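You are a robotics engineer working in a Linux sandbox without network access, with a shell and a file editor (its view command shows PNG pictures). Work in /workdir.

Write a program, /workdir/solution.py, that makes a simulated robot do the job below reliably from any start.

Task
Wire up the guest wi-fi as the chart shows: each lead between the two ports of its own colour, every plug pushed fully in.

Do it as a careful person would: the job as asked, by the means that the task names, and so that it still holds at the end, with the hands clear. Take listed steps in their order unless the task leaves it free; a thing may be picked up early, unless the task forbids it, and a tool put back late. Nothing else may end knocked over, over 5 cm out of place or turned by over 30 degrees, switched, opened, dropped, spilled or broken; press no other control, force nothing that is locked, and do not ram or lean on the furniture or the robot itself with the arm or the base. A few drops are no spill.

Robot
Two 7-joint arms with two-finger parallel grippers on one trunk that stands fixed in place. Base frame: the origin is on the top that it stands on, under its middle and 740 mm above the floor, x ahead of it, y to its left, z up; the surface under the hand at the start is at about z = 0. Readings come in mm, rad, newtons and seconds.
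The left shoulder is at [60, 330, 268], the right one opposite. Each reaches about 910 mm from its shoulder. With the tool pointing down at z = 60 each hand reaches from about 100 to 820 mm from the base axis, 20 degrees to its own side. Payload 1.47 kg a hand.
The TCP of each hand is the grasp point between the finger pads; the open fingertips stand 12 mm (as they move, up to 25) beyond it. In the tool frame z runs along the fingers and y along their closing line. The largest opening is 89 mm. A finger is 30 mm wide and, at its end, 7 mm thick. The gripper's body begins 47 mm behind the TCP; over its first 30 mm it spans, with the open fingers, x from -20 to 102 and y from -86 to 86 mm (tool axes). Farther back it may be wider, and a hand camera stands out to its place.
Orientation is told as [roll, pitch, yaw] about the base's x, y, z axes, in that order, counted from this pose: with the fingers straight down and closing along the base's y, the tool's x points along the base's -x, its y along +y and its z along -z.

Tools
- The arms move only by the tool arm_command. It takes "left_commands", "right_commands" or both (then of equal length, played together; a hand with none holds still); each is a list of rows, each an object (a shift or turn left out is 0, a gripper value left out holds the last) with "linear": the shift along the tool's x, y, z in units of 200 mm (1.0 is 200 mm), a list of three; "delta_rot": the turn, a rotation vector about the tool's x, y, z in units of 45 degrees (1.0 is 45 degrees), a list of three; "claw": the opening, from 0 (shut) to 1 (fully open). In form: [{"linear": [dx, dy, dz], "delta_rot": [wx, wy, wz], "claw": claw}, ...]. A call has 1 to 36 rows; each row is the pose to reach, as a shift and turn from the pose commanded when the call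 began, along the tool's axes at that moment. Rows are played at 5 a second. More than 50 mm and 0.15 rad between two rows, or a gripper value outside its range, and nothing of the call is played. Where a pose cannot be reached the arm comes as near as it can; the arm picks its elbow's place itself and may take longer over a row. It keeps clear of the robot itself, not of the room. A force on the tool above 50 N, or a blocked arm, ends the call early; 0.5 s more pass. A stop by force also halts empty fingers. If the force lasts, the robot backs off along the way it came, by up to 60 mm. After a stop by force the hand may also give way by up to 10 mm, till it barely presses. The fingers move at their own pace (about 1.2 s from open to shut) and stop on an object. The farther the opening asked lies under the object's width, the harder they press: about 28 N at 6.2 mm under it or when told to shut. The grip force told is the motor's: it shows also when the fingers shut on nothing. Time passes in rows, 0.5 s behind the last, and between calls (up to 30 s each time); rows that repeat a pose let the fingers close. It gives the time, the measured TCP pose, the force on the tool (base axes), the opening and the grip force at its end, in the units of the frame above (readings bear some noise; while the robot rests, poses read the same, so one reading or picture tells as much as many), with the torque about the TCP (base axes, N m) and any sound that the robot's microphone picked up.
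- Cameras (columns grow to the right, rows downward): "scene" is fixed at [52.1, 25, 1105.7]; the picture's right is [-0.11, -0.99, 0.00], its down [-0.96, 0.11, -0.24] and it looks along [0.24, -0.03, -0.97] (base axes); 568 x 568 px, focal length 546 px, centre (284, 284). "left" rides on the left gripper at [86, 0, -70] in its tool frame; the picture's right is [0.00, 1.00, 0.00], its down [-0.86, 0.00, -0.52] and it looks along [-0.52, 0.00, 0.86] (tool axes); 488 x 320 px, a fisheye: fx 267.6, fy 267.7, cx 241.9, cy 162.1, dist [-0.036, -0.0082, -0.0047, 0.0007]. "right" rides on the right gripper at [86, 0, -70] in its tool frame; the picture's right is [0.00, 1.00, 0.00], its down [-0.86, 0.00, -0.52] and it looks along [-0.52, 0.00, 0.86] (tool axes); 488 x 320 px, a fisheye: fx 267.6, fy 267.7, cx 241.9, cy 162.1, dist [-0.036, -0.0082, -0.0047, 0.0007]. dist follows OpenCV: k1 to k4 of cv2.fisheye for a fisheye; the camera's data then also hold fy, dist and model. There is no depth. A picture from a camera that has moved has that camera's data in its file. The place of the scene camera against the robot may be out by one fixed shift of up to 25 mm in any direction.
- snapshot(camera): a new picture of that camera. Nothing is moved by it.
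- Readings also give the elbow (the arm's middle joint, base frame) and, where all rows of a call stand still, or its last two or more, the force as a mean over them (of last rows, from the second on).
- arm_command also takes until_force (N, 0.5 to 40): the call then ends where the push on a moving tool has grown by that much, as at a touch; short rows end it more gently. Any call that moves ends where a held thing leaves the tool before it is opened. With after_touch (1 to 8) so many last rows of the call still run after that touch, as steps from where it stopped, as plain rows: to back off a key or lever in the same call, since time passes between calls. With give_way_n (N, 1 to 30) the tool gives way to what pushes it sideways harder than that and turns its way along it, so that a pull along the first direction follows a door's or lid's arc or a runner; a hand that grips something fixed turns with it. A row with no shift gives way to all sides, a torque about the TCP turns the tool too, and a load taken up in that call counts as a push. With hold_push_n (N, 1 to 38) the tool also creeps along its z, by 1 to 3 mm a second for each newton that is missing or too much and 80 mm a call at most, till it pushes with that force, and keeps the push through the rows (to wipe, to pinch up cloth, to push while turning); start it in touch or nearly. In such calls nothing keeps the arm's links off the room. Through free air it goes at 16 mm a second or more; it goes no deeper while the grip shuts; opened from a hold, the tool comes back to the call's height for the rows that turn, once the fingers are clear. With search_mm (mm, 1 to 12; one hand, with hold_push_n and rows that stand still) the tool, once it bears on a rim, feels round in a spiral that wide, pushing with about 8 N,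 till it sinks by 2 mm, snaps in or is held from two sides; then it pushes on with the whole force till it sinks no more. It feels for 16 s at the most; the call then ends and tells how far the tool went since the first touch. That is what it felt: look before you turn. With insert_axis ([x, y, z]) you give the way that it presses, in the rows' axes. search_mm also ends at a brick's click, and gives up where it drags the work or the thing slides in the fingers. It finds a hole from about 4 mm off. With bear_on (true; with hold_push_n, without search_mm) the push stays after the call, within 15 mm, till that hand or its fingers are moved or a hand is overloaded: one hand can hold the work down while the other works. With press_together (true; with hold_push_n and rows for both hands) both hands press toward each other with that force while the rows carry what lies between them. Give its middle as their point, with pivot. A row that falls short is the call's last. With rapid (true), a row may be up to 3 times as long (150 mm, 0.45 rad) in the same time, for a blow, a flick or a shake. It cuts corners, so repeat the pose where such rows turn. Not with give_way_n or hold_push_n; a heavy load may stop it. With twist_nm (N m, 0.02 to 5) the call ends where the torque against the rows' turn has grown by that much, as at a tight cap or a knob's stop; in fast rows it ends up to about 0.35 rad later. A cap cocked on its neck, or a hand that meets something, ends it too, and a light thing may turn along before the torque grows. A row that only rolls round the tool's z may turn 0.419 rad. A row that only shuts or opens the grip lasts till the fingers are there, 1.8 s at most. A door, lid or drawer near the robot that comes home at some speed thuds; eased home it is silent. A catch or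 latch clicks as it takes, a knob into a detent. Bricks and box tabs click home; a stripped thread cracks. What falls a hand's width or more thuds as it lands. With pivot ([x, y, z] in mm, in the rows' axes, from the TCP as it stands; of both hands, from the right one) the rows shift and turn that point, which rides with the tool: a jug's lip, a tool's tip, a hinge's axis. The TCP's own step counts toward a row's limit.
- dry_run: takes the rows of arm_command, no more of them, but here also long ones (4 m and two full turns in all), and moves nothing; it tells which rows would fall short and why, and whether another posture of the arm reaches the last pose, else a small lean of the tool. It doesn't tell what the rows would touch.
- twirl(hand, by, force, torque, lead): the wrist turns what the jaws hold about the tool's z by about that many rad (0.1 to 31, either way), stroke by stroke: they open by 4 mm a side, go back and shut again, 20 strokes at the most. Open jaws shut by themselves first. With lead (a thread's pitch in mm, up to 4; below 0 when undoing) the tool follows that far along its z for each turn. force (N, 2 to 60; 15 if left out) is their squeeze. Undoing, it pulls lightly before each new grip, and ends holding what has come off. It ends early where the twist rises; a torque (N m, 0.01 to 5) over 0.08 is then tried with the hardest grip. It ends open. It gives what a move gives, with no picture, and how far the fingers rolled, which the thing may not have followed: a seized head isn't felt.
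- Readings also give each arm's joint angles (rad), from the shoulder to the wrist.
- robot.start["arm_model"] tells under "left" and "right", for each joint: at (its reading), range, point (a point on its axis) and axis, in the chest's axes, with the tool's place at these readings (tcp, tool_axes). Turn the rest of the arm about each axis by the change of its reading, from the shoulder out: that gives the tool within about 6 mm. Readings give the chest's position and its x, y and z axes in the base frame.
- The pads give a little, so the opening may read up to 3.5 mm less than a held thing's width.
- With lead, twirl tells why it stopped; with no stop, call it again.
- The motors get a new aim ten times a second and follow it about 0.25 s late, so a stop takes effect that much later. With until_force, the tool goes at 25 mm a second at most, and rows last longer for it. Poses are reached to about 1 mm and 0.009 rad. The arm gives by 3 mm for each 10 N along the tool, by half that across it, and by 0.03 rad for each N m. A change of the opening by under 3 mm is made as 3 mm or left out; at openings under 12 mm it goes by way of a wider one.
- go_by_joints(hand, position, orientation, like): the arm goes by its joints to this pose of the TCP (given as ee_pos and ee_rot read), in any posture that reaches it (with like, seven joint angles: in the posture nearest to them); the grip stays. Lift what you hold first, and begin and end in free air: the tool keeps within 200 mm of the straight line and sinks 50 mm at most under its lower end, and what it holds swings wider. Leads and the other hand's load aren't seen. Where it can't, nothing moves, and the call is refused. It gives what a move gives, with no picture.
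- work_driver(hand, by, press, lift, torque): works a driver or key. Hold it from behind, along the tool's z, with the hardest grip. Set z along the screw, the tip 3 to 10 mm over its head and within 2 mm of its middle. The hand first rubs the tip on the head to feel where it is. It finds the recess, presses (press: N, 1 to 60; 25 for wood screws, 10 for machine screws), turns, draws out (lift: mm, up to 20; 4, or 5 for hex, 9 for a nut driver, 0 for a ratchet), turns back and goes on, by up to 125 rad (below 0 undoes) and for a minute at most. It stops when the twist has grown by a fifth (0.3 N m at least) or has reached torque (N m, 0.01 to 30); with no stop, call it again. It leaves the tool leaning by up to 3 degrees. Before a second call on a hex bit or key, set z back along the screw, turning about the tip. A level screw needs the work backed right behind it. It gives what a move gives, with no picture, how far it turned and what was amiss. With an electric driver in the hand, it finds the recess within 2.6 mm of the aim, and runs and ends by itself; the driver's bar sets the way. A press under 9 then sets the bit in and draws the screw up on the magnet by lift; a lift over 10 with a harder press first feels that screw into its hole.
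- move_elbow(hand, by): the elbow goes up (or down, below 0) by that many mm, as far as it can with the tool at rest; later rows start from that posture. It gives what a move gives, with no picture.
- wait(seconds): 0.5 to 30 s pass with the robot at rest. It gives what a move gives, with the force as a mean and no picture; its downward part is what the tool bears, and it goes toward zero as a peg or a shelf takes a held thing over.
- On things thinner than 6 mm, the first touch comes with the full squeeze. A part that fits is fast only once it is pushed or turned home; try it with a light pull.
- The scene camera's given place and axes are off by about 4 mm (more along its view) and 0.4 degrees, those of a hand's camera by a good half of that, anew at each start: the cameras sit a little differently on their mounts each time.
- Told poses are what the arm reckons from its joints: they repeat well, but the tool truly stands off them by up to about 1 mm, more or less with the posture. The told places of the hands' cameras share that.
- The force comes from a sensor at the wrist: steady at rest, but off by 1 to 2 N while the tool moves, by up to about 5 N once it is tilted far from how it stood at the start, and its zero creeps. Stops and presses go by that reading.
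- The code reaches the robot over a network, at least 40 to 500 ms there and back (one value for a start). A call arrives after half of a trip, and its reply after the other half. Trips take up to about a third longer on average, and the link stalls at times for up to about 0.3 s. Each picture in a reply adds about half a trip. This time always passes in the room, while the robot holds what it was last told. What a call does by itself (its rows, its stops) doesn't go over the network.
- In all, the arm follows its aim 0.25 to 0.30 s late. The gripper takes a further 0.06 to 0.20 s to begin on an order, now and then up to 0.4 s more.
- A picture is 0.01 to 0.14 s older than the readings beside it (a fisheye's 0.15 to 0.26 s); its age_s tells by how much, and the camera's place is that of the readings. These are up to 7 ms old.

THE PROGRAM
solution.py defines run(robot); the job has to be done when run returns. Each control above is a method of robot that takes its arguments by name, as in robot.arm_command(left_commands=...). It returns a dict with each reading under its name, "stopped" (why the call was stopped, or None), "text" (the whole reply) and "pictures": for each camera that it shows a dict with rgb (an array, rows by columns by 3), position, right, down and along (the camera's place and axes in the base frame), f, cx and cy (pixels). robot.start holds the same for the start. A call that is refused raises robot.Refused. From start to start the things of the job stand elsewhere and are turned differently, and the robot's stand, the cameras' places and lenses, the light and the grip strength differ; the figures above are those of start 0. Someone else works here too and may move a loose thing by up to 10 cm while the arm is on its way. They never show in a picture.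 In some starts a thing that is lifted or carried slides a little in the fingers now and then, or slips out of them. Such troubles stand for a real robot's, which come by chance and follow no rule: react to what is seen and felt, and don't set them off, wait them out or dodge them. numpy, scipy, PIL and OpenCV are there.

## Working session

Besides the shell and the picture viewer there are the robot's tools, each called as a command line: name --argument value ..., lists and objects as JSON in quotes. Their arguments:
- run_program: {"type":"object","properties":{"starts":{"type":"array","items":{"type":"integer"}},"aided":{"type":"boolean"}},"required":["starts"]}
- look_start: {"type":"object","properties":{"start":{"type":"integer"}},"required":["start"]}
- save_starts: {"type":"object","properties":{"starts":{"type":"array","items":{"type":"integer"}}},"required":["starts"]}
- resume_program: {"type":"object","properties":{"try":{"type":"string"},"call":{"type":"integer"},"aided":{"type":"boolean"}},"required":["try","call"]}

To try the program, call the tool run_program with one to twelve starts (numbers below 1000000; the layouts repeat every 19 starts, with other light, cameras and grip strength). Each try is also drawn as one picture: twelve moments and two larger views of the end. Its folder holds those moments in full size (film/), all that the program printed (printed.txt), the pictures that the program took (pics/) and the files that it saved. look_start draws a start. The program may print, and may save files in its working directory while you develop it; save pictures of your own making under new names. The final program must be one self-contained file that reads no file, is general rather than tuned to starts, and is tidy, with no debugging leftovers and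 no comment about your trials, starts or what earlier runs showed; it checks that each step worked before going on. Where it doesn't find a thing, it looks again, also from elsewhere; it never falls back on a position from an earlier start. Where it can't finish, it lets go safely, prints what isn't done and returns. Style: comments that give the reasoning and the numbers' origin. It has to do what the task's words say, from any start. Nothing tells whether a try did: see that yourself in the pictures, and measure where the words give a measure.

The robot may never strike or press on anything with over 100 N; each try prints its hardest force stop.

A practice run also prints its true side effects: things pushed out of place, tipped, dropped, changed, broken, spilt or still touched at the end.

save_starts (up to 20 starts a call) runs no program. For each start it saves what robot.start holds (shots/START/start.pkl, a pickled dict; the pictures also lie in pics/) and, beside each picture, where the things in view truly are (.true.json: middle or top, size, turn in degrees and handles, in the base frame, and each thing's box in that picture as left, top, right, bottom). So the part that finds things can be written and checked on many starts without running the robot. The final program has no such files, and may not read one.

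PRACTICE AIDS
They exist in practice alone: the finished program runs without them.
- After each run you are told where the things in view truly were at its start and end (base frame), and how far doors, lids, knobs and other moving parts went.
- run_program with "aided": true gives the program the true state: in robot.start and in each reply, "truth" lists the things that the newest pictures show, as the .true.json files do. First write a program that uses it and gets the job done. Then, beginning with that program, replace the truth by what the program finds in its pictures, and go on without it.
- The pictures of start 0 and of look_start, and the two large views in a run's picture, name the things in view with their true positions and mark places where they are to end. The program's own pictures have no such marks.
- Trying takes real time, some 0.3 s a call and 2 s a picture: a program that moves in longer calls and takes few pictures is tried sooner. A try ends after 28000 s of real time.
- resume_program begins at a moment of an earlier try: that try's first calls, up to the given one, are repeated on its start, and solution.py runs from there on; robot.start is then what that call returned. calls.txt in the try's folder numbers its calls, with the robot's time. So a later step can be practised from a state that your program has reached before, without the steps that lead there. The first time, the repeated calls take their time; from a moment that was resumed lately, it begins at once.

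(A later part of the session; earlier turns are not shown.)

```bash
            for arm in sorted(self.arms, key=lambda arm: arm.side * arm.pose[0][1]):
                self.look_from(arm, [pose((x, arm.side * y, 190.0), 0.0, pitch) for x, y, pitch in places])
            row = find_row(self.views)
            if row:
                return self.set_row(*row)
        raise Trouble("the ports are nowhere to be seen")

    def look_at_row(self, arm, sideways, pitch, swing):
        """A close picture of the ports; the open fingers stay over the boxes' tops."""
        self.look_from(arm, [pose(self.before_row(15.0 - 65.0 * lean, sideways, 115.0), self.yaw + yaw, lean)
                             for lean, yaw in ((pitch, swing), (pitch / 2, swing), (pitch / 2, 0.0), (0.0, 0.0))],
                       FULL_OPENING)

    def survey_ports(self):
        """Measure all ten ports; varied views also calibrate the hand cameras."""
        self.first_look()
        self.list_ports()
        for arm in self.arms:
            outer = max([arm.side * port.point @ self.across - 30.0 for port in self.ports] + [200.0])
            for share, pitch, swing in ((0.0, -0.45, 0.0), (0.33, -0.1, 0.3), (0.67, -0.45, -0.2), (1.0, -0.2, 0.0)):
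                self.look_at_row(arm, arm.side * (50.0 + share * (outer - 50.0)), pitch, arm.side * swing)
            # Here the fingertips show against the light table.
            self.look_from(arm, [pose(self.before_row(100.0, arm.side * y, TRAVEL)) for y in (250, 200, 150)])
        for pitch in (-0.3, -0.1, None):
            self.list_ports()
            measure_ports(self.ports, self.views, self.arms)
            self.set_row(*face_line([port.point for port in self.ports]))
            places = [port.point @ self.across for port in self.ports if len(port.sightings) < 2]
            if len(self.ports) < 2 * len(COLOURS):
                places += list(np.linspace(130.0 - self.arms[1].wall, self.arms[0].wall - 130.0, 6))
            if not places or pitch is None:
                break
            for sideways in sorted(places):
                self.look_at_row(self.nearer_arm(sideways), sideways, pitch, 0.0)
        self.ports = [port for port in self.ports if port.sightings]
        self.views = []

    def list_ports(self):
        self.ports = find_ports(self.views, self.face, self.yaw)
        if len(self.ports) < 3:
            raise Trouble("too few ports were found")
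        for arm in self.arms:
            arm.wall = max([490.0] + [arm.side * port.point[1] + WALL_GAP for port in self.ports])

    # ---- finding the plugs

    def note(self, view):
        """Bring the list of loose plugs up to date with a picture."""
        if view is None:
            return
        found = [plug for plug in find_plugs(view, self.on_table) if not self.is_plugged(plug)]
        self.plugs = found + [old for old in self.plugs if not old.shown_in(view) and not any(
            new.colour == old.colour and np.linalg.norm(new.middle - old.middle) < 25.0 for new in found)]

    def is_plugged(self, plug):
        """Whether what seems to lie on the table is in fact a plug up in its port."""
        eye = plug.view.place()[0]
        for port in self.ports:
            seen = eye + (plug.middle - eye) * (eye[2] - port.point[2]) / eye[2]
            if port.filled and port.colour == plug.colour \
                    and np.linalg.norm(seen - port.point + 15.0 * self.ahead) < 22.0:
                return True
        return False

    def overview(self, arm, sideways, distance=70.0, height=225.0, pitch=0.25):
        """Look down on the table with the fingers out of the picture's way, over the board."""
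        sideways = arm.side * min(arm.side * sideways, arm.wall - 130.0)
        self.note(self.look_from(arm, [
            pose(self.before_row(distance, sideways - arm.side * inward, height), 0.0, lean)
            for inward, lean in ((0.0, pitch), (40.0, pitch), (0.0, pitch / 2), (80.0, pitch / 2))], 28.0))

    def search_table(self):
        """Look over the whole table, each time from other places."""
        distance, height, pitch, count = ((70, 225, 0.25, 2), (90, 190, 0.5, 3), (40, 150, 0.15, 3),
                                          (130, 170, 0.6, 4))[self.searches % 4]
        self.searches += 1
        self.plugs = []
        for arm in self.arms:
            for y in np.linspace(80.0, arm.wall - 110.0 - 200.0 / count, count):
                self.overview(arm, arm.side * y, distance, height, pitch)

    def wanted(self, doubtful):
        """The loose plugs still to go in, each with its port: the left plug to the left port."""
        pairs = []
        for colour in COLOURS:
            ports = sorted((p for p in self.ports if p.colour == colour and not p.filled), key=lambda p: p.point[1])
            plugs = sorted((p for p in self.plugs if p.colour == colour and (doubtful or p.score > SURE)),
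                           key=lambda p: -p.score)[:len(ports)]
            for rank, plug in enumerate(sorted(plugs, key=lambda p: p.middle[1])):
                fitting = [port for port in ports if port.kind == plug.kind] or ports
                pairs.append((plug, fitting[rank] if len(fitting) == len(plugs) else
                              min(fitting, key=lambda port: abs(port.point[1] - plug.middle[1]))))
        return pairs

    # ---- choosing the next move

    def way_to_port(self, grasp, port):
        """Lift, carry, line up, home and up again."""
        home = grasp.pose_for(port.point - grasp.plug.size.height / 2 * UP, self.yaw)
        before = (home[0] - (grasp.plug.size.tip + 15.0) * self.ahead, home[1])
        return [raised(grasp.pose, TRAVEL), raised(before, TRAVEL), before,
                (home[0] + 15.0 * self.ahead, home[1]), raised(home, 130.0)]

    def free_spots(self, plug, port):
        """Places before a port to lay a plug down for a better grasp, the emptiest first."""
        spots = []
        for distance in (60.0, 90.0, 120.0):
            for shift in (0.0, -30.0, 30.0, -60.0, 60.0):
                point = self.before_row(distance, port.point @ self.across + shift, 0.0)
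                patch = grid(point - 15.0 * self.ahead + 3.0 * UP, self.ahead, self.across, 30.0, 25.0, 1.0)
                view = next((view for view in self.views[::-1] if view.sees_table(patch[::10, ::10]).all()), None)
                crowd = sum(np.linalg.norm(other.middle - point + 15.0 * self.ahead) < 45.0 for other in self.plugs)
                spots.append((crowd + (5.0 * clutter(view, patch).mean() if view else 0.3)
                              + abs(shift) / 400 + abs(distance - 75.0) / 400, point))
        return [point for _, point in sorted(spots, key=lambda spot: spot[0])[:4]]

    def way_to_spot(self, grasp, spot, covered):
        """Lift, carry, lay down and up again; from under a cord the plug is first drawn back."""
        down = grasp.pose_for(spot, self.yaw)
        start = (grasp.pose[0] + 3.0 * UP - covered * 40.0 * heading(grasp.plug.yaw), grasp.pose[1])
        return [start, raised(start, TRAVEL), raised(down, TRAVEL), down, hover(down)]

    def choose(self, doubtful=False):
        """The easiest move that brings some plug nearer its port, or None."""
        options = []
        for plug, port in self.wanted(doubtful):
            others = [other for other in self.plugs if other is not plug and other.score > SURE]
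            grasps, covered = possible_grasps(plug, others)
            failed = [style for place, style in self.failures if np.linalg.norm(place - plug.middle) < 12.0]
            # Plugs near the board go first, before cords come to hang over them.
            urgency = (self.face - plug.point @ self.ahead) / 150 + 3.0 * covered + 4.0 * (1 - plug.score)
            for grasp in grasps:
                if self.clear_of_row(grasp.hull(grasp.pose)):
                    for arm in self.arms:
                        inner = min(arm.side * plug.point[1], arm.side * port.point[1] + 60.0 * (not grasp.can_push))
                        if inner > -ACROSS:
                            cost = (urgency + grasp.cost + len(failed) + 4.0 * failed.count(grasp.style)
                                    + max(0.0, -inner) / 100 - 1.5 * self.hovers_over(arm, grasp))
                            options.append((cost, arm, grasp, port, covered))
        best, spots = None, {}
        for cost, arm, grasp, port, covered in sorted(options, key=lambda option: option[0]):
            if best and best.cost <= cost:
                break
            ways = [(0.0, self.way_to_port(grasp, port), True)] if grasp.can_push and not covered else []
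            if grasp.plug not in spots:
                spots[grasp.plug] = self.free_spots(grasp.plug, port)
            ways += [(4.0 * grasp.can_push, self.way_to_spot(grasp, spot, draw), False)
                     for draw in {covered, False} for spot in spots[grasp.plug][:2]]
            for extra, way, plugs_in in ways:
                if best and best.cost <= cost + extra:
                    break
                path = [hover(grasp.pose), grasp.pose, *way]
                plan = arm.plan(path)
                if plan:
                    total = cost + extra + plan[0] / 4
                    if not best or total < best.cost:
                        best = Move(total, arm, grasp, port, path, plan, plugs_in)
                    break
        return best

    def hovers_over(self, arm, grasp):
        """Whether the plug was last seen in the very last picture, from right over it."""
        view = grasp.plug.view
        return view is self.views[-1] and view.arm is arm and near(view.tool, arm.pose, 2.0, 0.05) \
            and near(view.tool, hover(grasp.pose), 16.0, 0.3)

    # ---- handling a plug

    def carry_out(self, move):
        arm, grasp = move.arm, move.grasp
        fresh = self.hovers_over(arm, grasp)
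        self.make_room(arm, move.path)
        try:
            arm.begin(move.path, move.plan, grasp.opening)
            if not fresh:
                # The plug may have moved; it is taken only after a last look from close by.
                self.views.append(arm.look())
                return self.note(self.views[-1])
            self.plugs.remove(grasp.plug)
            self.pick(arm, grasp)
            if move.plugs_in:
                self.plug_in(arm, grasp, move.port, move.path[2:])
            else:
                self.lay_down(arm, grasp, move.path[2:])
        except Trouble as trouble:
            print("%s plug: %s" % (grasp.plug.colour, trouble))
            self.failures.append((grasp.plug.middle, grasp.style))
            self.let_go(arm, grasp)
        mates = [plug.middle for plug in self.plugs if plug.colour == grasp.plug.colour and plug.score > SURE]
        self.overview(arm, arm.side * max(arm.side * np.mean([arm.aim[0], *mates], 0)[1], 0.0))

    def pick(self, arm, grasp):
        """Feel down round the plug, grip it and make sure by its width that it is the plug alone."""
        if not arm.move(grasp.pose, until_force=7.0):
            if arm.pose[0][2] > grasp.pose[0][2] - grasp.floor + SHALLOW + 1.0:
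                raise Trouble("the fingers met something on their way down")
            arm.move((arm.pose[0] + 1.5 * UP, grasp.pose[1]))
        arm.grip(0.0)
        if abs(arm.width - grasp.plug.size.width) > 1.2:
            raise Trouble("the fingers closed to %.1f mm, which is not its width" % arm.width)
        grasp.height = arm.pose[0][2]

    def check_held(self, arm, grasp):
        if abs(arm.width - grasp.plug.size.width) > 2.0:
            raise Trouble("it slipped out of the fingers")

    def carry(self, arm, grasp, path):
        """Move with the plug; the call ends early if it drops or its cord is caught."""
        done = arm.move(*path, step=25.0, hold=2)
        self.check_held(arm, grasp)
        if not done:
            raise Trouble("it was held back on its way")

    def lay_down(self, arm, grasp, way):
        self.carry(arm, grasp, way[:3])
        down = way[3][0] + (grasp.height - grasp.pose[0][2]) * UP, way[3][1]
        arm.move(down, until_force=5.0)
        arm.grip(grasp.opening)
        arm.move(way[4])

    def let_go(self, arm, grasp):
        """After trouble: put down gently whatever is still held, and get the hand up."""
        if 3.0 < arm.width < grasp.opening - 3.0 and arm.pose[0][2] > grasp.pose[0][2] + 10.0:
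            place = arm.pose[0] - max(0.0, arm.pose[0] @ self.ahead - (self.face - 90.0)) * self.ahead
            tool = attitude(self.yaw) if grasp.can_push and arm.pose[0][2] < TRAVEL - 10.0 else arm.aim[1]
            arm.move((place, tool), step=15.0)
            arm.move((np.array([*place[:2], grasp.pose[0][2] + 0.5]), tool), until_force=5.0)
        arm.grip(grasp.opening)
        arm.move(raised(arm.aim, 130.0))

    def plug_in(self, arm, grasp, port, way):
        size, tool = grasp.plug.size, way[2][1]
        home = port.point - grasp.back * self.ahead + (grasp.height - size.height / 2) * UP
        start = home - (size.tip + 6.0) * self.ahead
        self.carry(arm, grasp, [*way[:2], (way[2][0] + (start[2] - way[2][0][2]) * UP, tool), (start, tool)])
        rest = arm.force
        # The arm stops up to a millimetre off its command; the next one makes up for that.
        arm.move((start + (start - arm.pose[0]) + 11.0 * self.ahead, tool), step=4.0, hold=2)
        for attempt in range(3):
            missing = (home - arm.pose[0]) @ self.ahead
            if not arm.snapped and (attempt or missing > size.tip - 1.5):
                self.feel_for_hole(arm)
            if arm.snapped or self.push_home(arm, grasp, rest, tool):
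                break
        else:
            self.relax(arm, rest, tool)
            raise Trouble("it would not go into the " + str(port))
        self.relax(arm, rest, tool)
        port.filled = True
        arm.grip(size.width + 12.0)
        arm.move(raised(arm.aim, 130.0))

    def feel_for_hole(self, arm):
        arm.move(arm.aim, hold_push_n=12.0, search_mm=6.0, insert_axis=[-1.0, 0.0, 0.0])

    def press(self, arm, rest, tool, force):
        """One step toward a pure push of `force` along the port, with no load across it."""
        axes = np.stack([self.ahead, self.across, UP], 1)
        step = axes @ GIVE @ (axes.T @ (arm.force - rest) + (force, 0.0, 0.0))
        step *= min(1.0, (6.0 if force else 25.0) / max(np.linalg.norm(step), 1e-6))
        arm.move((arm.aim[0] + step, arm.aim[1]), hold=2)

    def push_home(self, arm, grasp, rest, tool):
        """Push harder and harder until the plug is heard to snap in."""
        for force in PUSHES:
            self.press(arm, rest, tool, force)
            if arm.snapped:
                return True
            self.check_held(arm, grasp)
        return False

    def relax(self, arm, rest, tool):
        """Take the load off the arm, or it would spring forward as the fingers open."""
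        for _ in range(4):
            if np.linalg.norm(arm.force - rest) < 3.5:
                break
            self.press(arm, rest, tool, 1.0)

    # ---- the whole

    def work(self):
        self.survey_ports()
        self.search_table()
        for _ in range(70):
            if all(port.filled for port in self.ports):
                return
            move = self.choose() or (self.choose(True) if self.searches > 2 else None)
            if move:
                self.carry_out(move)
            elif self.searches < 9:
                self.search_table()
            else:
                return
E
cat > src/x_debug.py <<'E'

import pickle,time
class Spy:
    def __init__(s,r): s.r=r;s.start=r.start;s.Refused=r.Refused;s.log=[('start',{},r.start)];s.t=0;s.notes=[]
    def __getattr__(s,n):
        def f(**k):
            o=getattr(s.r,n)(**k);s.log.append((n,k,o));s.t=o.get('time_s',s.t)
            extra=[l for l in o['text'].split('\n') if not l.startswith(('left','right','chest','time','stops so','hardest'))]
            if n!='snapshot' and extra: say('    #',extra)
            return o
        return f
def say(*a):
    SPY.notes.append('%d %.0f '%(len(SPY.log)-1,SPY.t)+' '.join(str(x) for x in a))
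def trace(cls,name,before=None,after=None):
    f=getattr(cls,name)
    def g(self,*a,**k):
        if before: before(self,*a,**k)
        t=time.process_time();r=f(self,*a,**k)
        if after: after(self,r,time.process_time()-t,*a,**k)
        return r
    setattr(cls,name,g)
def _ch(j,m,t,*a):
    if not m: return say('choose: none %.1fs'%t)
    g=m.grasp;p=g.plug
    say('choose %.1fs'%t,m.arm.name,p.colour,p.kind,p.point[:2].round(),'yaw %.0f sc %.2f'%(np.degrees(p.yaw),p.score),g.style,'open',g.opening,'gc %.1f cost %.1f plan %.1f'%(g.cost,m.cost,m.plan[0]),'IN %.0f'%m.port.point[1] if m.plugs_in else 'MOVE','fresh' if j.hovers_over(m.arm,g) else '')
trace(Job,'choose',after=_ch)
trace(Job,'survey_ports',after=lambda j,r,t:say('ports',[(p.colour[0],*p.point.round(1).tolist(),len(p.sightings)) for p in j.ports],[a.wall for a in j.arms]))
trace(Job,'search_table',after=lambda j,r,t:say('search',[(p.colour[0],*p.point[:2].round().tolist(),round(float(p.score),2)) for p in j.plugs]))
def _pi(j,arm,g,port,way): j._h=port.point-g.back*j.ahead+(g.height-g.plug.size.height/2)*UP;j._n=0
trace(Job,'plug_in',before=_pi)
def _st(tag):
    def f(j,*a,**k):
        arm=[x for x in a if isinstance(x,Arm)][0]
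        say('  ',tag,a[-1] if tag=='press' else '',(arm.pose[0]-j._h).round(1),'F',arm.force.round(1),'rot',(turn_between(attitude(j.yaw),arm.pose[1])*1000).round(),'w',arm.width)
    return f
trace(Job,'press',before=_st('press'));trace(Job,'feel_for_hole',before=_st('FEEL'));trace(Job,'relax',after=lambda j,r,t,*a:_st('relaxed')(j,*a))
trace(Job,'pick',after=lambda j,r,t,arm,g:say('  picked w',arm.width,'dz %.1f'%(g.height-g.pose[0][2])))
_print=print
def print(*a): say('PRINT',*a);_print(*a)
_run=globals().get('run') or (lambda robot:Job(robot).work())
def run(robot):
    global SPY
    np.set_printoptions(precision=2,suppress=True,linewidth=150)
    SPY=Spy(robot)
    try: _run(SPY)
    finally:
        pickle.dump(SPY.log,open('log.pkl','wb'));open('notes.txt','w').write('\n'.join(SPY.notes)+'\n')
E
cat > t_c.py <<'E'
# offline: choose() on logged survey data
from rp import *
import time,sys
for f in logs('007*','008*'):
    arms,V,L=replay(f)
    if len(V)<5: continue
    j=S.Job(types.SimpleNamespace(start=L[0][2]));j.arms=arms
    j.views=[v for v in V if v.opening>80 and v.tool[0][2]<195]
    j.set_row(*S.find_row(j.views[:2]));j.list_ports();S.measure_ports(j.ports,j.views,arms);j.set_row(*S.face_line([p.point for p in j.ports]))
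    for a in arms:a.aim=a.pose
    j.views=[v for v in V if v not in j.views]
    for v in j.views: j.note(v)
    print(f[14:-8],len(j.ports),[round(a.wall) for a in arms],[len(p.sightings) for p in j.ports])
    W=j.wanted(False)
    for w in W:
        j.wanted=lambda d:[w]
        t=time.time();m=j.choose();p=w[0]
        print('   ',p.colour,p.point[:2].round(),round(np.degrees(p.yaw)),round(w[1].point[1]),'%.1fs'%(time.time()-t),m and (m.arm.name,m.grasp.style,m.grasp.opening,round(float(m.grasp.cost),1),round(float(m.plan[0]),1),m.plugs_in))
E
python3 t_c.py
```

```text
007_start1 10 [499, 691] [4, 3, 5, 5, 4, 4, 4, 2, 2, 3]
    green [332. 102.] 5 180 0.1s ('left', (21.0, 1.3, 0.0, False), 28.0, 0.0, 3.5, True)
    green [321. 222.] 7 280 1.4s None
    yellow [286.  21.] -14 0 0.1s ('left', (21.0, 1.3, 0.0, False), 28.0, 0.0, 3.5, True)
    yellow [315. 138.] -13 100 0.1s ('left', (21.0, 1.3, 0.0, False), 28.0, 0.0, 6.7, True)
    blue [ 379. -140.] 31 -235 1.1s None
    blue [306. -21.] 32 -75 0.1s ('right', (21.0, 1.3, 0.0, False), 28.0, 0.0, 4.9, True)
    red [ 268. -274.] -5 -395 0.7s ('right', (21.0, 1.3, 0.3, True), 25.0, 5.0, 0.0, False)
    red [ 279. -115.] -5 -145 0.1s ('right', (21.0, 1.3, 0.0, False), 25.0, 0.0, 3.4, True)
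    white [ 272. -541.] 9 -475 0.1s ('right', (21.0, 1.3, 0.0, False), 30.0, 0.0, 1.3, True)
    white [ 250. -414.] 8 -295 1.0s ('right', (21.0, 1.3, 0.3, True), 26.0, 5.0, 2.5, False)
007_start11 10 [695, 496] [2, 2, 4, 3, 4, 5, 4, 5, 5, 3]
    green [294. 413.] 4 379 0.1s ('left', (21.0, 1.3, 0.0, False), 28.0, 0.0, 6.2, True)
    green [287. 531.] 5 479 0.1s ('left', (21.0, 1.3, 0.0, False), 28.0, 0.0, 0.0, True)
    yellow [384. 154.] 3 200 0.1s ('left', (21.0, 1.3, 0.0, False), 28.0, 0.0, 3.5, True)
    yellow [378. 272.] 4 300 0.2s ('left', (21.0, 4.8, 0.0, False), 28.0, 2.0, 8.5, True)
    blue [367. -39.] 18 -35 0.1s ('right', (21.0, 1.3, 0.0, False), 28.0, 0.0, 3.7, True)
    blue [320.  93.] 19 125 0.1s ('left', (21.0, 1.3, 0.0, False), 28.0, 0.0, 3.2, True)
    red [222. -59.] -7 -195 0.1s ('right', (21.0, 1.3, 0.0, False), 25.0, 0.0, 6.2, True)
    red [242.  98.] -9 55 0.1s ('left', (21.0, 4.8, 0.0, False), 25.0, 3.0, 3.3, True)
    white [ 242. -224.] -2 -95 0.7s ('right', (21.0, 1.3, 0.3, True), 26.0, 5.0, 0.0, False)
    white [246. -93.] -1 -95 0.1s ('right', (21.0, 1.3, 0.0, False), 26.0, 0.0, 3.6, True)
008_start0 10 [596, 590] [3, 3, 4, 4, 5, 5, 3, 5, 5, 2]
    green [322. 319.] 17 280 0.1s ('left', (21.0, 1.3, 0.0, False), 28.0, 0.0, 4.9, True)
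    green [287. 432.] 17 380 0.8s ('left', (21.0, 1.3, 0.3, True), 28.0, 5.0, 2.2, False)
    yellow [312. 132.] 12 100 0.0s ('left', (21.0, 1.3, 0.0, False), 28.0, 0.0, 0.0, True)
    yellow [287. 248.] 15 200 0.1s ('left', (21.0, 1.3, 0.0, False), 24.0, 0.4, 8.5, True)
    blue [ 354. -159.] -2 -135 0.1s ('right', (21.0, 1.3, 0.0, False), 28.0, 0.0, 3.6, True)
    blue [360. -19.] -2 25 0.0s ('left', (21.0, 1.3, 0.0, False), 28.0, 0.0, 0.0, True)
    red [ 340. -213.] -7 -295 0.4s ('right', (21.0, 1.3, 0.0, False), 25.0, 0.0, 3.6, False)
    red [367. -57.] -5 -45 0.1s ('left', (21.0, 1.3, 0.0, False), 25.0, 0.0, 0.0, True)
    white [ 357. -487.] -6 -375 0.1s ('right', (21.0, 1.3, 0.0, False), 30.0, 0.0, 4.4, True)
    white [ 372. -359.] -7 -195 0.1s ('right', (21.0, 1.3, 0.0, False), 26.0, 0.0, 7.5, True)
008_start13 10 [495, 693] [4, 3, 6, 1, 4, 1, 3, 3, 1, 2]
    green [286. 177.] 15 179 0.1s ('left', (21.0, 4.8, 0.0, False), 28.0, 4.6, 6.2, True)
    green [257. 291.] 14 279 0.7s ('left', (21.0, 1.3, 0.3, True), 28.0, 5.0, 0.0, False)
    yellow [335.  45.] -17 0 0.1s ('left', (21.0, 1.3, 0.0, False), 28.0, 0.0, 3.7, True)
    yellow [371. 158.] -16 99 1.1s None
    blue [ 295. -154.] -14 -235 0.1s ('right', (21.0, 1.3, 0.0, False), 28.0, 0.0, 3.4, True)
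    blue [326. -19.] -13 -75 0.1s ('right', (21.0, 1.3, 0.0, False), 28.0, 0.0, 3.4, True)
    red [ 337. -241.] -12 -395 0.1s ('right', (21.0, 1.3, 0.0, False), 25.0, 0.0, 5.5, True)
    red [369. -87.] -12 -145 0.1s ('right', (21.0, 1.3, 0.0, False), 25.0, 0.0, 3.5, True)
    white [ 325. -540.] 38 -475 0.1s ('right', (21.0, 1.3, 0.0, False), 30.0, 0.0, 1.5, True)
    white [ 245. -440.] 36 -295 1.3s ('right', (21.0, 1.3, 0.3, True), 26.0, 5.0, 2.7, False)
008_start14 10 [596, 590] [3, 2, 4, 3, 5, 3, 3, 5, 2, 4]
    green [336. 316.] 31 280 0.1s ('left', (21.0, 1.3, 0.0, False), 28.0, 0.0, 4.5, True)
    green [276. 418.] 31 380 1.0s ('left', (21.0, 1.3, 0.3, True), 28.0, 5.0, 2.3, False)
    yellow [257.  34.] 8 100 0.0s ('left', (21.0, 4.8, 0.0, False), 28.0, 3.0, 0.0, True)
    yellow [233. 152.] 14 200 0.1s ('left', (21.0, 1.3, 0.0, False), 28.0, 0.0, 0.0, True)
    blue [299. -59.] -28 -135 0.0s ('right', (21.0, 1.3, 0.0, False), 28.0, 0.0, 0.0, True)
    blue [362.  66.] -26 25 0.2s ('right', (21.0, 1.3, 0.0, False), 28.0, 0.0, 0.0, True)
    red [ 265. -155.] -22 -295 0.3s ('right', (21.0, 1.3, 0.0, False), 25.0, 0.0, 1.7, False)
    red [323.  -9.] -21 -45 0.1s ('right', (21.0, 1.3, 0.0, False), 25.0, 0.0, 0.0, True)
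    white [ 316. -342.] -27 -375 1.0s ('right', (32.0, 1.3, 0.0, False), 30.0, 5.0, 5.7, False)
    white [ 373. -229.] -29 -195 0.0s ('right', (21.0, 1.3, 0.0, False), 26.0, 0.0, 0.0, True)
008_start17 10 [492, 692] [4, 3, 4, 5, 4, 3, 4, 2, 1, 2]
    green [326.  77.] -17 180 0.1s ('left', (21.0, 1.3, 0.0, False), 28.0, 0.0, 3.3, True)
    green [362. 191.] -16 280 1.2s None
    yellow [275. -64.] 28 0 0.1s ('right', (21.0, 4.8, 0.0, False), 28.0, 3.0, 3.7, True)
    yellow [217.  41.] 29 100 0.1s ('left', (21.0, 4.8, 0.0, False), 28.0, 3.0, 4.1, True)
    blue [ 311. -120.] -26 -235 0.1s ('right', (21.0, 1.3, 0.0, False), 28.0, 0.0, 3.3, True)
    blue [370.   8.] -24 -75 0.1s ('right', (21.0, 1.3, 0.0, False), 28.0, 0.0, 3.4, True)
    red [ 377. -354.] 7 -396 0.1s ('right', (21.0, 1.3, 0.0, False), 25.0, 0.0, 7.5, True)
    red [ 357. -197.] 8 -145 0.1s ('right', (21.0, 1.3, 0.0, False), 25.0, 0.0, 3.7, True)
    white [ 256. -484.] 35 -476 0.0s ('right', (21.0, 1.3, 0.0, False), 30.0, 0.0, 0.0, True)
    white [ 182. -379.] 34 -296 1.5s None
008_start2 10 [695, 494] [3, 2, 3, 3, 4, 5, 4, 5, 3, 6]
    green [258. 423.] -33 380 1.2s ('left', (21.0, 1.3, 0.3, True), 28.0, 5.0, 2.7, False)
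    green [324. 521.] -35 480 0.1s ('left', (21.0, 1.3, 0.0, False), 28.0, 0.0, 1.5, True)
    yellow [280. 223.] -33 199 1.0s ('left', (21.0, 1.3, 0.3, True), 20.5, 5.8, 2.3, False)
    yellow [344. 328.] -32 300 0.1s ('left', (21.0, 1.3, 0.0, False), 28.0, 0.0, 5.2, True)
    blue [324.  64.] 11 -35 0.1s ('left', (21.0, 1.3, 0.0, False), 28.0, 0.0, 3.5, True)
    blue [297. 183.] 11 124 0.1s ('left', (21.0, 1.3, 0.0, False), 28.0, 0.0, 3.5, True)
    red [ 260. -159.] -27 -195 2.3s None
    red [335. -20.] -26 54 0.1s ('left', (21.0, 1.3, 0.0, False), 25.0, 0.0, 3.8, True)
    white [ 236. -223.] -10 -275 1.7s None
    white [265. -99.] -13 -95 0.2s ('left', (21.0, 1.3, 0.0, False), 26.0, 0.0, 3.5, True)
008_start3 10 [494, 695] [4, 3, 4, 5, 5, 4, 3, 3, 2, 3]
    green [235.  71.] 3 180 0.1s ('left', (21.0, 4.8, 0.0, False), 28.0, 3.0, 5.6, True)
    green [227. 192.] 4 280 0.8s ('left', (21.0, 1.3, 0.3, True), 28.0, 5.0, 2.2, False)
    yellow [317. -66.] -31 0 0.1s ('right', (21.0, 1.3, 0.0, False), 28.0, 0.0, 3.0, True)
    yellow [376.  39.] -30 100 0.2s ('right', (21.0, 1.3, 0.0, False), 28.0, 0.0, 3.1, True)
    blue [ 337. -159.] -10 -235 0.1s ('right', (21.0, 1.3, 0.0, False), 28.0, 0.0, 3.5, True)
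    blue [357. -19.] -5 -75 0.1s ('right', (21.0, 1.3, 0.0, False), 24.0, 0.4, 3.5, True)
    red [ 374. -354.] 5 -395 0.1s ('right', (21.0, 1.3, 0.0, False), 25.0, 0.0, 4.2, True)
    red [ 363. -195.] 5 -145 0.1s ('right', (21.0, 1.3, 0.0, False), 25.0, 0.0, 3.7, True)
    white [ 334. -559.] 12 -474 0.0s ('right', (21.0, 1.3, 0.0, False), 30.0, 0.0, 0.0, True)
    white [ 308. -433.] 10 -295 0.9s ('right', (21.0, 1.3, 0.3, False), 26.0, 4.0, 4.6, False)
008_start4 10 [598, 597] [3, 1, 4, 6, 4, 4, 4, 3, 3, 2]
    green [373. 193.] 15 280 0.1s ('left', (21.0, 1.3, 0.0, False), 28.0, 0.0, 6.0, True)
    green [345. 312.] 13 380 1.3s ('left', (21.0, 4.8, 0.0, False), 28.0, 2.0, 6.2, False)
    yellow [298. 131.] -3 100 0.1s ('left', (21.0, 4.8, 0.0, False), 28.0, 4.6, 1.2, True)
    yellow [294. 253.] 0 200 0.1s ('left', (21.0, 1.3, 0.0, False), 28.0, 0.0, 5.5, True)
    blue [352.  -4.] -7 -135 0.1s ('right', (21.0, 1.3, 0.0, False), 28.0, 0.0, 4.4, True)
    blue [369. 134.] -6 25 0.1s ('left', (21.0, 1.3, 0.0, False), 28.0, 0.0, 1.2, True)
    red [ 262. -148.] -5 -295 1.5s ('right', (21.0, 1.3, 0.3, True), 25.0, 5.0, 5.6, False)
    red [276.   8.] -10 -45 0.1s ('left', (21.0, 1.3, 0.0, False), 25.0, 0.0, 1.3, True)
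    white [ 303. -419.] -36 -375 1.4s None
    white [ 377. -315.] -37 -195 0.4s ('right', (32.0, 1.3, 0.0, False), 26.0, 5.0, 5.8, False)
008_start9 10 [590, 589] [3, 3, 3, 4, 5, 4, 4, 3, 2, 5]
    green [317. 332.] -6 280 0.3s ('left', (21.0, 4.8, 0.0, False), 28.0, 2.0, 8.7, True)
    green [328. 451.] -5 379 0.1s ('left', (21.0, 1.3, 0.0, False), 28.0, 0.0, 2.9, True)
    yellow [264.  32.] 17 100 0.1s ('left', (21.0, 1.3, 0.0, False), 28.0, 0.0, 3.2, True)
    yellow [226. 146.] 19 200 0.1s ('left', (21.0, 4.8, 0.0, False), 28.0, 3.0, 4.9, True)
    blue [299. -28.] -8 -134 0.1s ('right', (21.0, 1.3, 0.0, False), 28.0, 0.0, 1.4, True)
    blue [324. 108.] -8 26 0.1s ('left', (21.0, 1.3, 0.0, False), 28.0, 0.0, 3.6, True)
    red [ 380. -264.] 24 -294 0.3s ('right', (21.0, 1.3, 0.0, False), 25.0, 0.0, 5.5, False)
    red [ 311. -120.] 25 -44 0.1s ('right', (21.0, 1.3, 0.0, False), 25.0, 0.0, 1.5, True)
    white [ 283. -311.] -28 -374 1.0s ('right', (21.0, 4.8, 0.3, True), 30.0, 8.0, 2.5, False)
    white [ 346. -197.] -30 -194 0.0s ('right', (21.0, 1.3, 0.0, False), 26.0, 0.0, 0.0, True)
```

```bash
cd /workdir && ls && wc -l src/* && cat src/00_head.py src/10_arm.py
```

```text
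base.py
dev.py
g.py
iktest.py
kin.py
mont.py
pics
pp.py
rp.py
runs
shots
solution.py
src
start0
t_a2.py
t_a3.py
t_a4.py
t_a5.py
t_arm.py
t_c.py
t_col.py
t_f.py
t_f2.py
t_lay.py
t_p.py
t_see.py
view
    7 src/00_head.py
  289 src/10_arm.py
  113 src/20_see.py
  128 src/30_ports.py
  127 src/40_plugs.py
   78 src/50_grasp.py
  372 src/60_job.py
   47 src/x_debug.py
   50 src/x_survey.py
 1211 total
from collections import namedtuple

import cv2
import numpy as np
from scipy.optimize import least_squares
from scipy.spatial.transform import Rotation

# ----------------------------------------------------------------------------- arms

DOWN = np.diag([-1.0, 1.0, -1.0])   # tool axes with the fingers straight down
FULL_OPENING = 89.0
FINGER = 7.0          # thickness of a fingertip
# Shoulder, elbow and wrist housings, as the scene camera shows them: drums of 48 mm
# radius that reach 105 mm outward and 60 mm inward along their joint's axis.
DRUM_RADIUS, DRUM_OUT, DRUM_IN = 48.0, 105.0, 60.0
# Corners of the gripper's body with its camera (tool axes).
HAND_CORNERS = np.array([(x, y, z) for x, y in ((-25, -86), (-25, 86), (105, -30), (105, 30))
                         for z in (-47, -110)], float)
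HIGH = 170.0          # TCP height for changes of posture, which may sag by 50 mm
WALL_MARGIN = 8.0     # on top of the drums, whose real corners are rounded
# Near a joint's limit the controller swings the elbow to get away from it; only the
# elbow joint itself, which that would not relieve, may be used almost to its end.
JOINT_MARGINS = np.array([0.2, 0.2, 0.2, 0.05, 0.2, 0.2, 0.2])


def reach(opening):
    """How far the fingertips stand beyond the TCP: they swing on links of about 55 mm."""
    return 25.0 - 13.0 * (max(opening - 5.0, 0.0) / 84.0) ** 2


def turn(vector):
    return cv2.Rodrigues(np.asarray(vector, float))[0]


def turn_between(first, second):
    """Rotation vector (base axes) that takes one orientation to the other."""
    return Rotation.from_matrix(second @ np.swapaxes(first, -1, -2)).as_rotvec()


def wrap(angle):
    return (angle + np.pi) % (2 * np.pi) - np.pi


def heading(yaw):
    return np.array([np.cos(yaw), np.sin(yaw), 0.0])


def attitude(yaw, pitch=0.0, roll=0.0):
    """Tool axes; a positive pitch leans the wrist ahead, so the camera looks more steeply."""
    return Rotation.from_euler("xyz", [roll, pitch, yaw]).as_matrix() @ DOWN


def pose(point, yaw=0.0, pitch=0.0, roll=0.0):
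    return np.array(point, float), attitude(yaw, pitch, roll)


def raised(goal, height=HIGH):
    return np.array([*goal[0][:2], max(goal[0][2], height)]), goal[1]


def near(first, second, distance, angle):
    return (np.linalg.norm(first[0] - second[0]) < distance
            and np.linalg.norm(turn_between(first[1], second[1])) < angle)


def between(first, second, step, angle):
    """Evenly spaced poses after `first` up to `second`."""
    shift, swing = second[0] - first[0], turn_between(first[1], second[1])
    count = int(max(1, np.ceil(np.linalg.norm(shift) / step), np.ceil(np.linalg.norm(swing) / angle)))
    return [(first[0] + shift * k / count, turn(swing * k / count) @ first[1])
            for k in range(1, count + 1)]


class Trouble(Exception):
    """A step did not work; the caller looks again and tries anew."""


class Arm:
    """One arm: its readings, a model of its joints, and moves that keep it off the walls.

    The controller follows rows with the least joint motion, so the same rule run on
    the model tells beforehand where the elbow will be.
    """

    def __init__(self, robot, name):
        self.robot, self.name = robot, name
        self.side = 1.0 if name == "left" else -1.0
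        model = robot.start["arm_model"][name]
        chest = np.array(robot.start["chest axes"]).T
        origin = np.array(robot.start["chest position"])
        self.zero = np.array(model["at"])
        self.limits = np.array(model["range"])
        self.points = np.array(model["point"]) @ chest.T + origin
        axes = np.array(model["axis"]) @ chest.T
        self.axes = axes / np.linalg.norm(axes, axis=1, keepdims=True)
        self.tool = (chest @ model["tcp"] + origin, chest @ np.array(model["tool_axes"]).T)
        self.shoulder = self.points[0]
        self.read(robot.start)
        self.aim = self.pose
        self.wall = 0.0
        self.mount = np.zeros(6)    # the camera's shift and turn on its mount, in its own axes

    def read(self, reply):
        self.snapped = "snap" in reply["text"]
        self.joints = np.array(reply[self.name + "_joint angles"])
        self.pose = (np.array(reply[self.name + "_ee_pos"]),
                     Rotation.from_euler("xyz", reply[self.name + "_ee_rot"]).as_matrix() @ DOWN)
        self.width = reply[self.name + "_width"]
        self.force = np.array(reply.get(self.name + "_mean force", reply[self.name + "_wrist_force"]))

    # ---- the model; every method takes a whole batch of postures

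    def chain(self, joints):
        """Tool place, tool axes, joint points and joint axes."""
        rotation = np.tile(np.eye(3), (len(joints), 1, 1))
        shift = np.zeros((len(joints), 3))
        points, axes = [], []
        for k in range(7):
            points.append(rotation @ self.points[k] + shift)
            axes.append(rotation @ self.axes[k])
            step = Rotation.from_rotvec(axes[k] * (joints[:, k:k + 1] - self.zero[k])).as_matrix()
            rotation = step @ rotation
            shift = np.einsum("nij,nj->ni", step, shift - points[k]) + points[k]
        return (rotation @ self.tool[0] + shift, rotation @ self.tool[1],
                np.stack(points, 1), np.stack(axes, 1))

    def toward(self, joints, goal):
        """One least-motion step to a pose; also tells how far off it was (mm)."""
        place, tool, points, axes = self.chain(joints)
        lever = 200.0   # makes radians comparable with millimetres
        jacobian = np.concatenate([np.cross(axes, place[:, None] - points), axes * lever], 2)
        miss = np.concatenate([goal[0] - place, turn_between(tool, goal[1]) * lever], 1)
        normal = np.swapaxes(jacobian, 1, 2) @ jacobian + np.eye(6)
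        step = (jacobian @ np.linalg.solve(normal, miss[..., None]))[..., 0]
        step /= np.maximum(1.0, np.abs(step).max(1, keepdims=True) / 0.5)
        return joints + step, np.linalg.norm(miss, axis=1)

    def outreach(self, joints):
        """How far the arm stands out toward its own wall."""
        place, tool, points, axes = self.chain(joints)
        y, lean = self.side * points[..., 1], axes[..., 1]
        drums = y + np.maximum(DRUM_OUT * lean, -DRUM_IN * lean) \
            + DRUM_RADIUS * np.sqrt(np.maximum(0.0, 1 - lean ** 2))
        hand = self.side * (place[:, 1:2] + tool[:, 1] @ HAND_CORNERS.T)
        return np.concatenate([drums[:, 1::2], y[:, 2:3] + DRUM_IN, hand], 1).max(1)

    def self_clearance(self, joints):
        """Room between hand or wrist and the arm's own shoulder and column.

        Without it the controller swings the elbow aside on its own, perhaps into the wall.
        """
        place, tool, points, axes = self.chain(joints)
        hand = place[:, None] + HAND_CORNERS @ np.swapaxes(tool, 1, 2)
        wrist = points[:, 5:6] + self.side * axes[:, 5:6] * np.array([[-DRUM_IN], [20.0], [DRUM_OUT]])
        offsets = np.concatenate([hand, wrist], 1) - self.shoulder
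        along = np.clip((offsets * axes[:, 1:2]).sum(2, keepdims=True), -DRUM_OUT, DRUM_OUT)
        drum = np.linalg.norm(offsets - along * axes[:, 1:2], axis=2)
        column = np.linalg.norm(np.maximum(offsets, (-np.inf, -np.inf, 0.0)), axis=2)
        needed = [88.0] * len(HAND_CORNERS) + [120.0] * 3
        return (np.minimum(drum, column) - needed).min(1)

    def slack(self, joints):
        """Room to spare, in mm or its like; below zero the posture is not allowed."""
        elbow = self.chain(joints)[2][:, 2:4]
        free = np.minimum(joints - self.limits[:, 0], self.limits[:, 1] - joints) - JOINT_MARGINS
        # The elbow stays up, over the things on the table, and away from the camera mast.
        return np.minimum.reduce([self.wall - WALL_MARGIN - self.outreach(joints), free.min(1) * 300,
                                  self.self_clearance(joints), (self.side * elbow[..., 1]).min(1) - 150.0,
                                  elbow[:, 1, 2] - 400.0])

    def follow(self, joints, start, path):
        """End postures after straight moves through `path`, and the least slack on the way."""
        least = np.full(len(joints), np.inf)
        for goal in path:
            for between_pose in between(start, goal, 25.0, 0.12):
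                joints, _ = self.toward(joints, between_pose)
                least = np.minimum(least, self.slack(joints))
            joints, miss = self.toward(joints, goal)
            least[miss > 6.0] = -np.inf
            start = goal
        return joints, least

    def postures(self, goal):
        """Elbow-up postures that reach a pose, spread over the elbow's swing."""
        offset = goal[0] - self.shoulder
        bearing = -self.side * np.arctan2(offset[1], offset[0])
        joints = np.array([(bearing + twist + swing, lean, -twist, 2.6, 0.0, 0.8, 0.0)
                           for twist in np.linspace(-1.5, 1.5, 11) for lean in (-0.8, -0.3, 0.3)
                           for swing in (-0.3, 0.3)])
        tool = self.chain(joints)[1]
        spin = np.einsum("nij,j->ni", np.swapaxes(tool, 1, 2), goal[1][:, 0])
        joints[:, 6] = self.side * np.arctan2(spin[:, 1], spin[:, 0])
        for _ in range(12):
            joints, miss = self.toward(joints, goal)
        joints[:, 0::2] = wrap(joints[:, 0::2])
        return joints[(miss < 1.0) & (np.abs(joints[:, [0, 2, 4]]).max(1) < 2.3) & (self.slack(joints) > 0)]

    def plan(self, path):
        """How to run through `path` with room to spare: (cost, posture to take above path[0]).

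        The posture is None where plain rows from here will do; the plan is None where
        nothing will.
        """
        least = self.follow(self.joints[None], self.aim, path)[1][0]
        if least > 12.0:
            return 0.0, None
        options = self.postures(raised(path[0]))
        if len(options):
            spare = np.minimum(self.follow(options, raised(path[0]), path)[1], self.slack(options))
            # On its way there by joints the arm must clear the wall, the boxes and the chart.
            start = self.follow(self.joints[None], self.aim, [raised(self.aim)])[0]
            for share in np.linspace(0.1, 0.9, 9):
                joints = start + share * (options - start)
                place = self.chain(joints)[0]
                spare = np.minimum(spare, self.wall - self.outreach(joints))
                spare[(place[:, 2] < HIGH - 40.0) | (place[:, 0] > 520.0)] = -np.inf
            cost = 1.0 + 0.5 * np.abs(options - start).max(1) + np.maximum(0.0, 25.0 - spare) / 5
            cost[spare <= (least + 5.0 if least > 0 else 0.0)] = np.inf
            best = int(np.argmin(cost))
            if cost[best] < (3.0 + (12.0 - least) / 2 if least > 0 else np.inf):
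                return cost[best], options[best]
        return (3.0 + (12.0 - least) / 2, None) if least > 0 else None

    # ---- moves

    def rows(self, path, opening=None, step=40.0, hold=0):
        start, rows = self.aim, []
        for goal in path:
            for place, tool in between(start, goal, step, 0.13):
                rows.append({"linear": (self.aim[1].T @ (place - self.aim[0]) / 200).tolist(),
                             "delta_rot": (self.aim[1].T @ turn_between(self.aim[1], tool)
                                           / (np.pi / 4)).tolist()})
            start = goal
        if opening is not None:
            for row in rows:
                row["claw"] = opening / FULL_OPENING
        return rows + rows[-1:] * hold

    def move(self, *path, opening=None, step=40.0, hold=0, **options):
        """Straight moves through the poses of `path`; tells whether the call ran to its end."""
        rows = self.rows(path, opening, step, hold)
        if len(rows) > 36:
            way = [self.aim, *path]
            fine = [p for a, b in zip(way, way[1:]) for p in between(a, b, step + 0.01, 0.131)]
            return (self.move(*fine[:30], opening=opening, step=step + 0.1, **options)
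                    and self.move(*fine[30:], opening=opening, step=step + 0.1, hold=hold, **options))
        reply = self.robot.arm_command(**{self.name + "_commands": rows}, **options)
        self.read(reply)
        done = not reply["stopped"] and "approached as far as" not in reply["text"]
        self.aim = path[-1] if done and "hold_push_n" not in options else self.pose
        return done

    def grip(self, opening):
        self.move(self.aim, opening=opening)

    def begin(self, path, plan, opening=None):
        """Go to the first pose of a planned path, in the posture that the plan asks for."""
        if plan[1] is not None:
            if self.aim[0][2] < HIGH - 5.0:
                self.move(raised(self.aim))
            place, tool = raised(path[0])
            angles = Rotation.from_matrix(tool @ DOWN).as_euler("xyz")
            try:
                self.read(self.robot.go_by_joints(hand=self.name, position=place.tolist(),
                                                  orientation=angles.tolist(), like=plan[1].tolist()))
            except self.robot.Refused as refusal:
                raise Trouble("the %s arm cannot change its posture: %s" % (self.name, refusal))
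            self.aim = self.pose
            if self.follow(self.joints[None], self.aim, path)[1][0] < -WALL_MARGIN:
                raise Trouble("the %s arm took another posture than planned" % self.name)
        # The last row is repeated so that the arm is at rest for a picture.
        if not self.move(path[0], opening=opening, hold=1):
            raise Trouble("the %s arm did not get to its place" % self.name)
        if not near(self.aim, self.pose, 2.0, 0.02):
            # A push may have left the commanded pose elsewhere; in free air the reading is right.
            self.aim = self.pose
            self.move(path[0], hold=1)
        if opening is not None and abs(opening - self.width) > 4.0:
            self.grip(opening)

    def go(self, *choices, opening=None):
        """Go to one of several poses; earlier ones are better, and so are easier ones."""
        plans = []
        for rank, goal in enumerate(choices):
            plan = self.plan([goal])
            if plan is not None:
                plans.append((plan[0] + rank, goal, plan))
            if plans and min(cost for cost, _, _ in plans) <= rank + 1:
                break
        if not plans:
            raise Trouble("the %s arm has no room for this move" % self.name)
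        _, goal, plan = min(plans, key=lambda entry: entry[0])
        self.begin([goal], plan, opening)

    def look(self):
        return View(self.robot.snapshot(camera=self.name)["pictures"][self.name], self)
```

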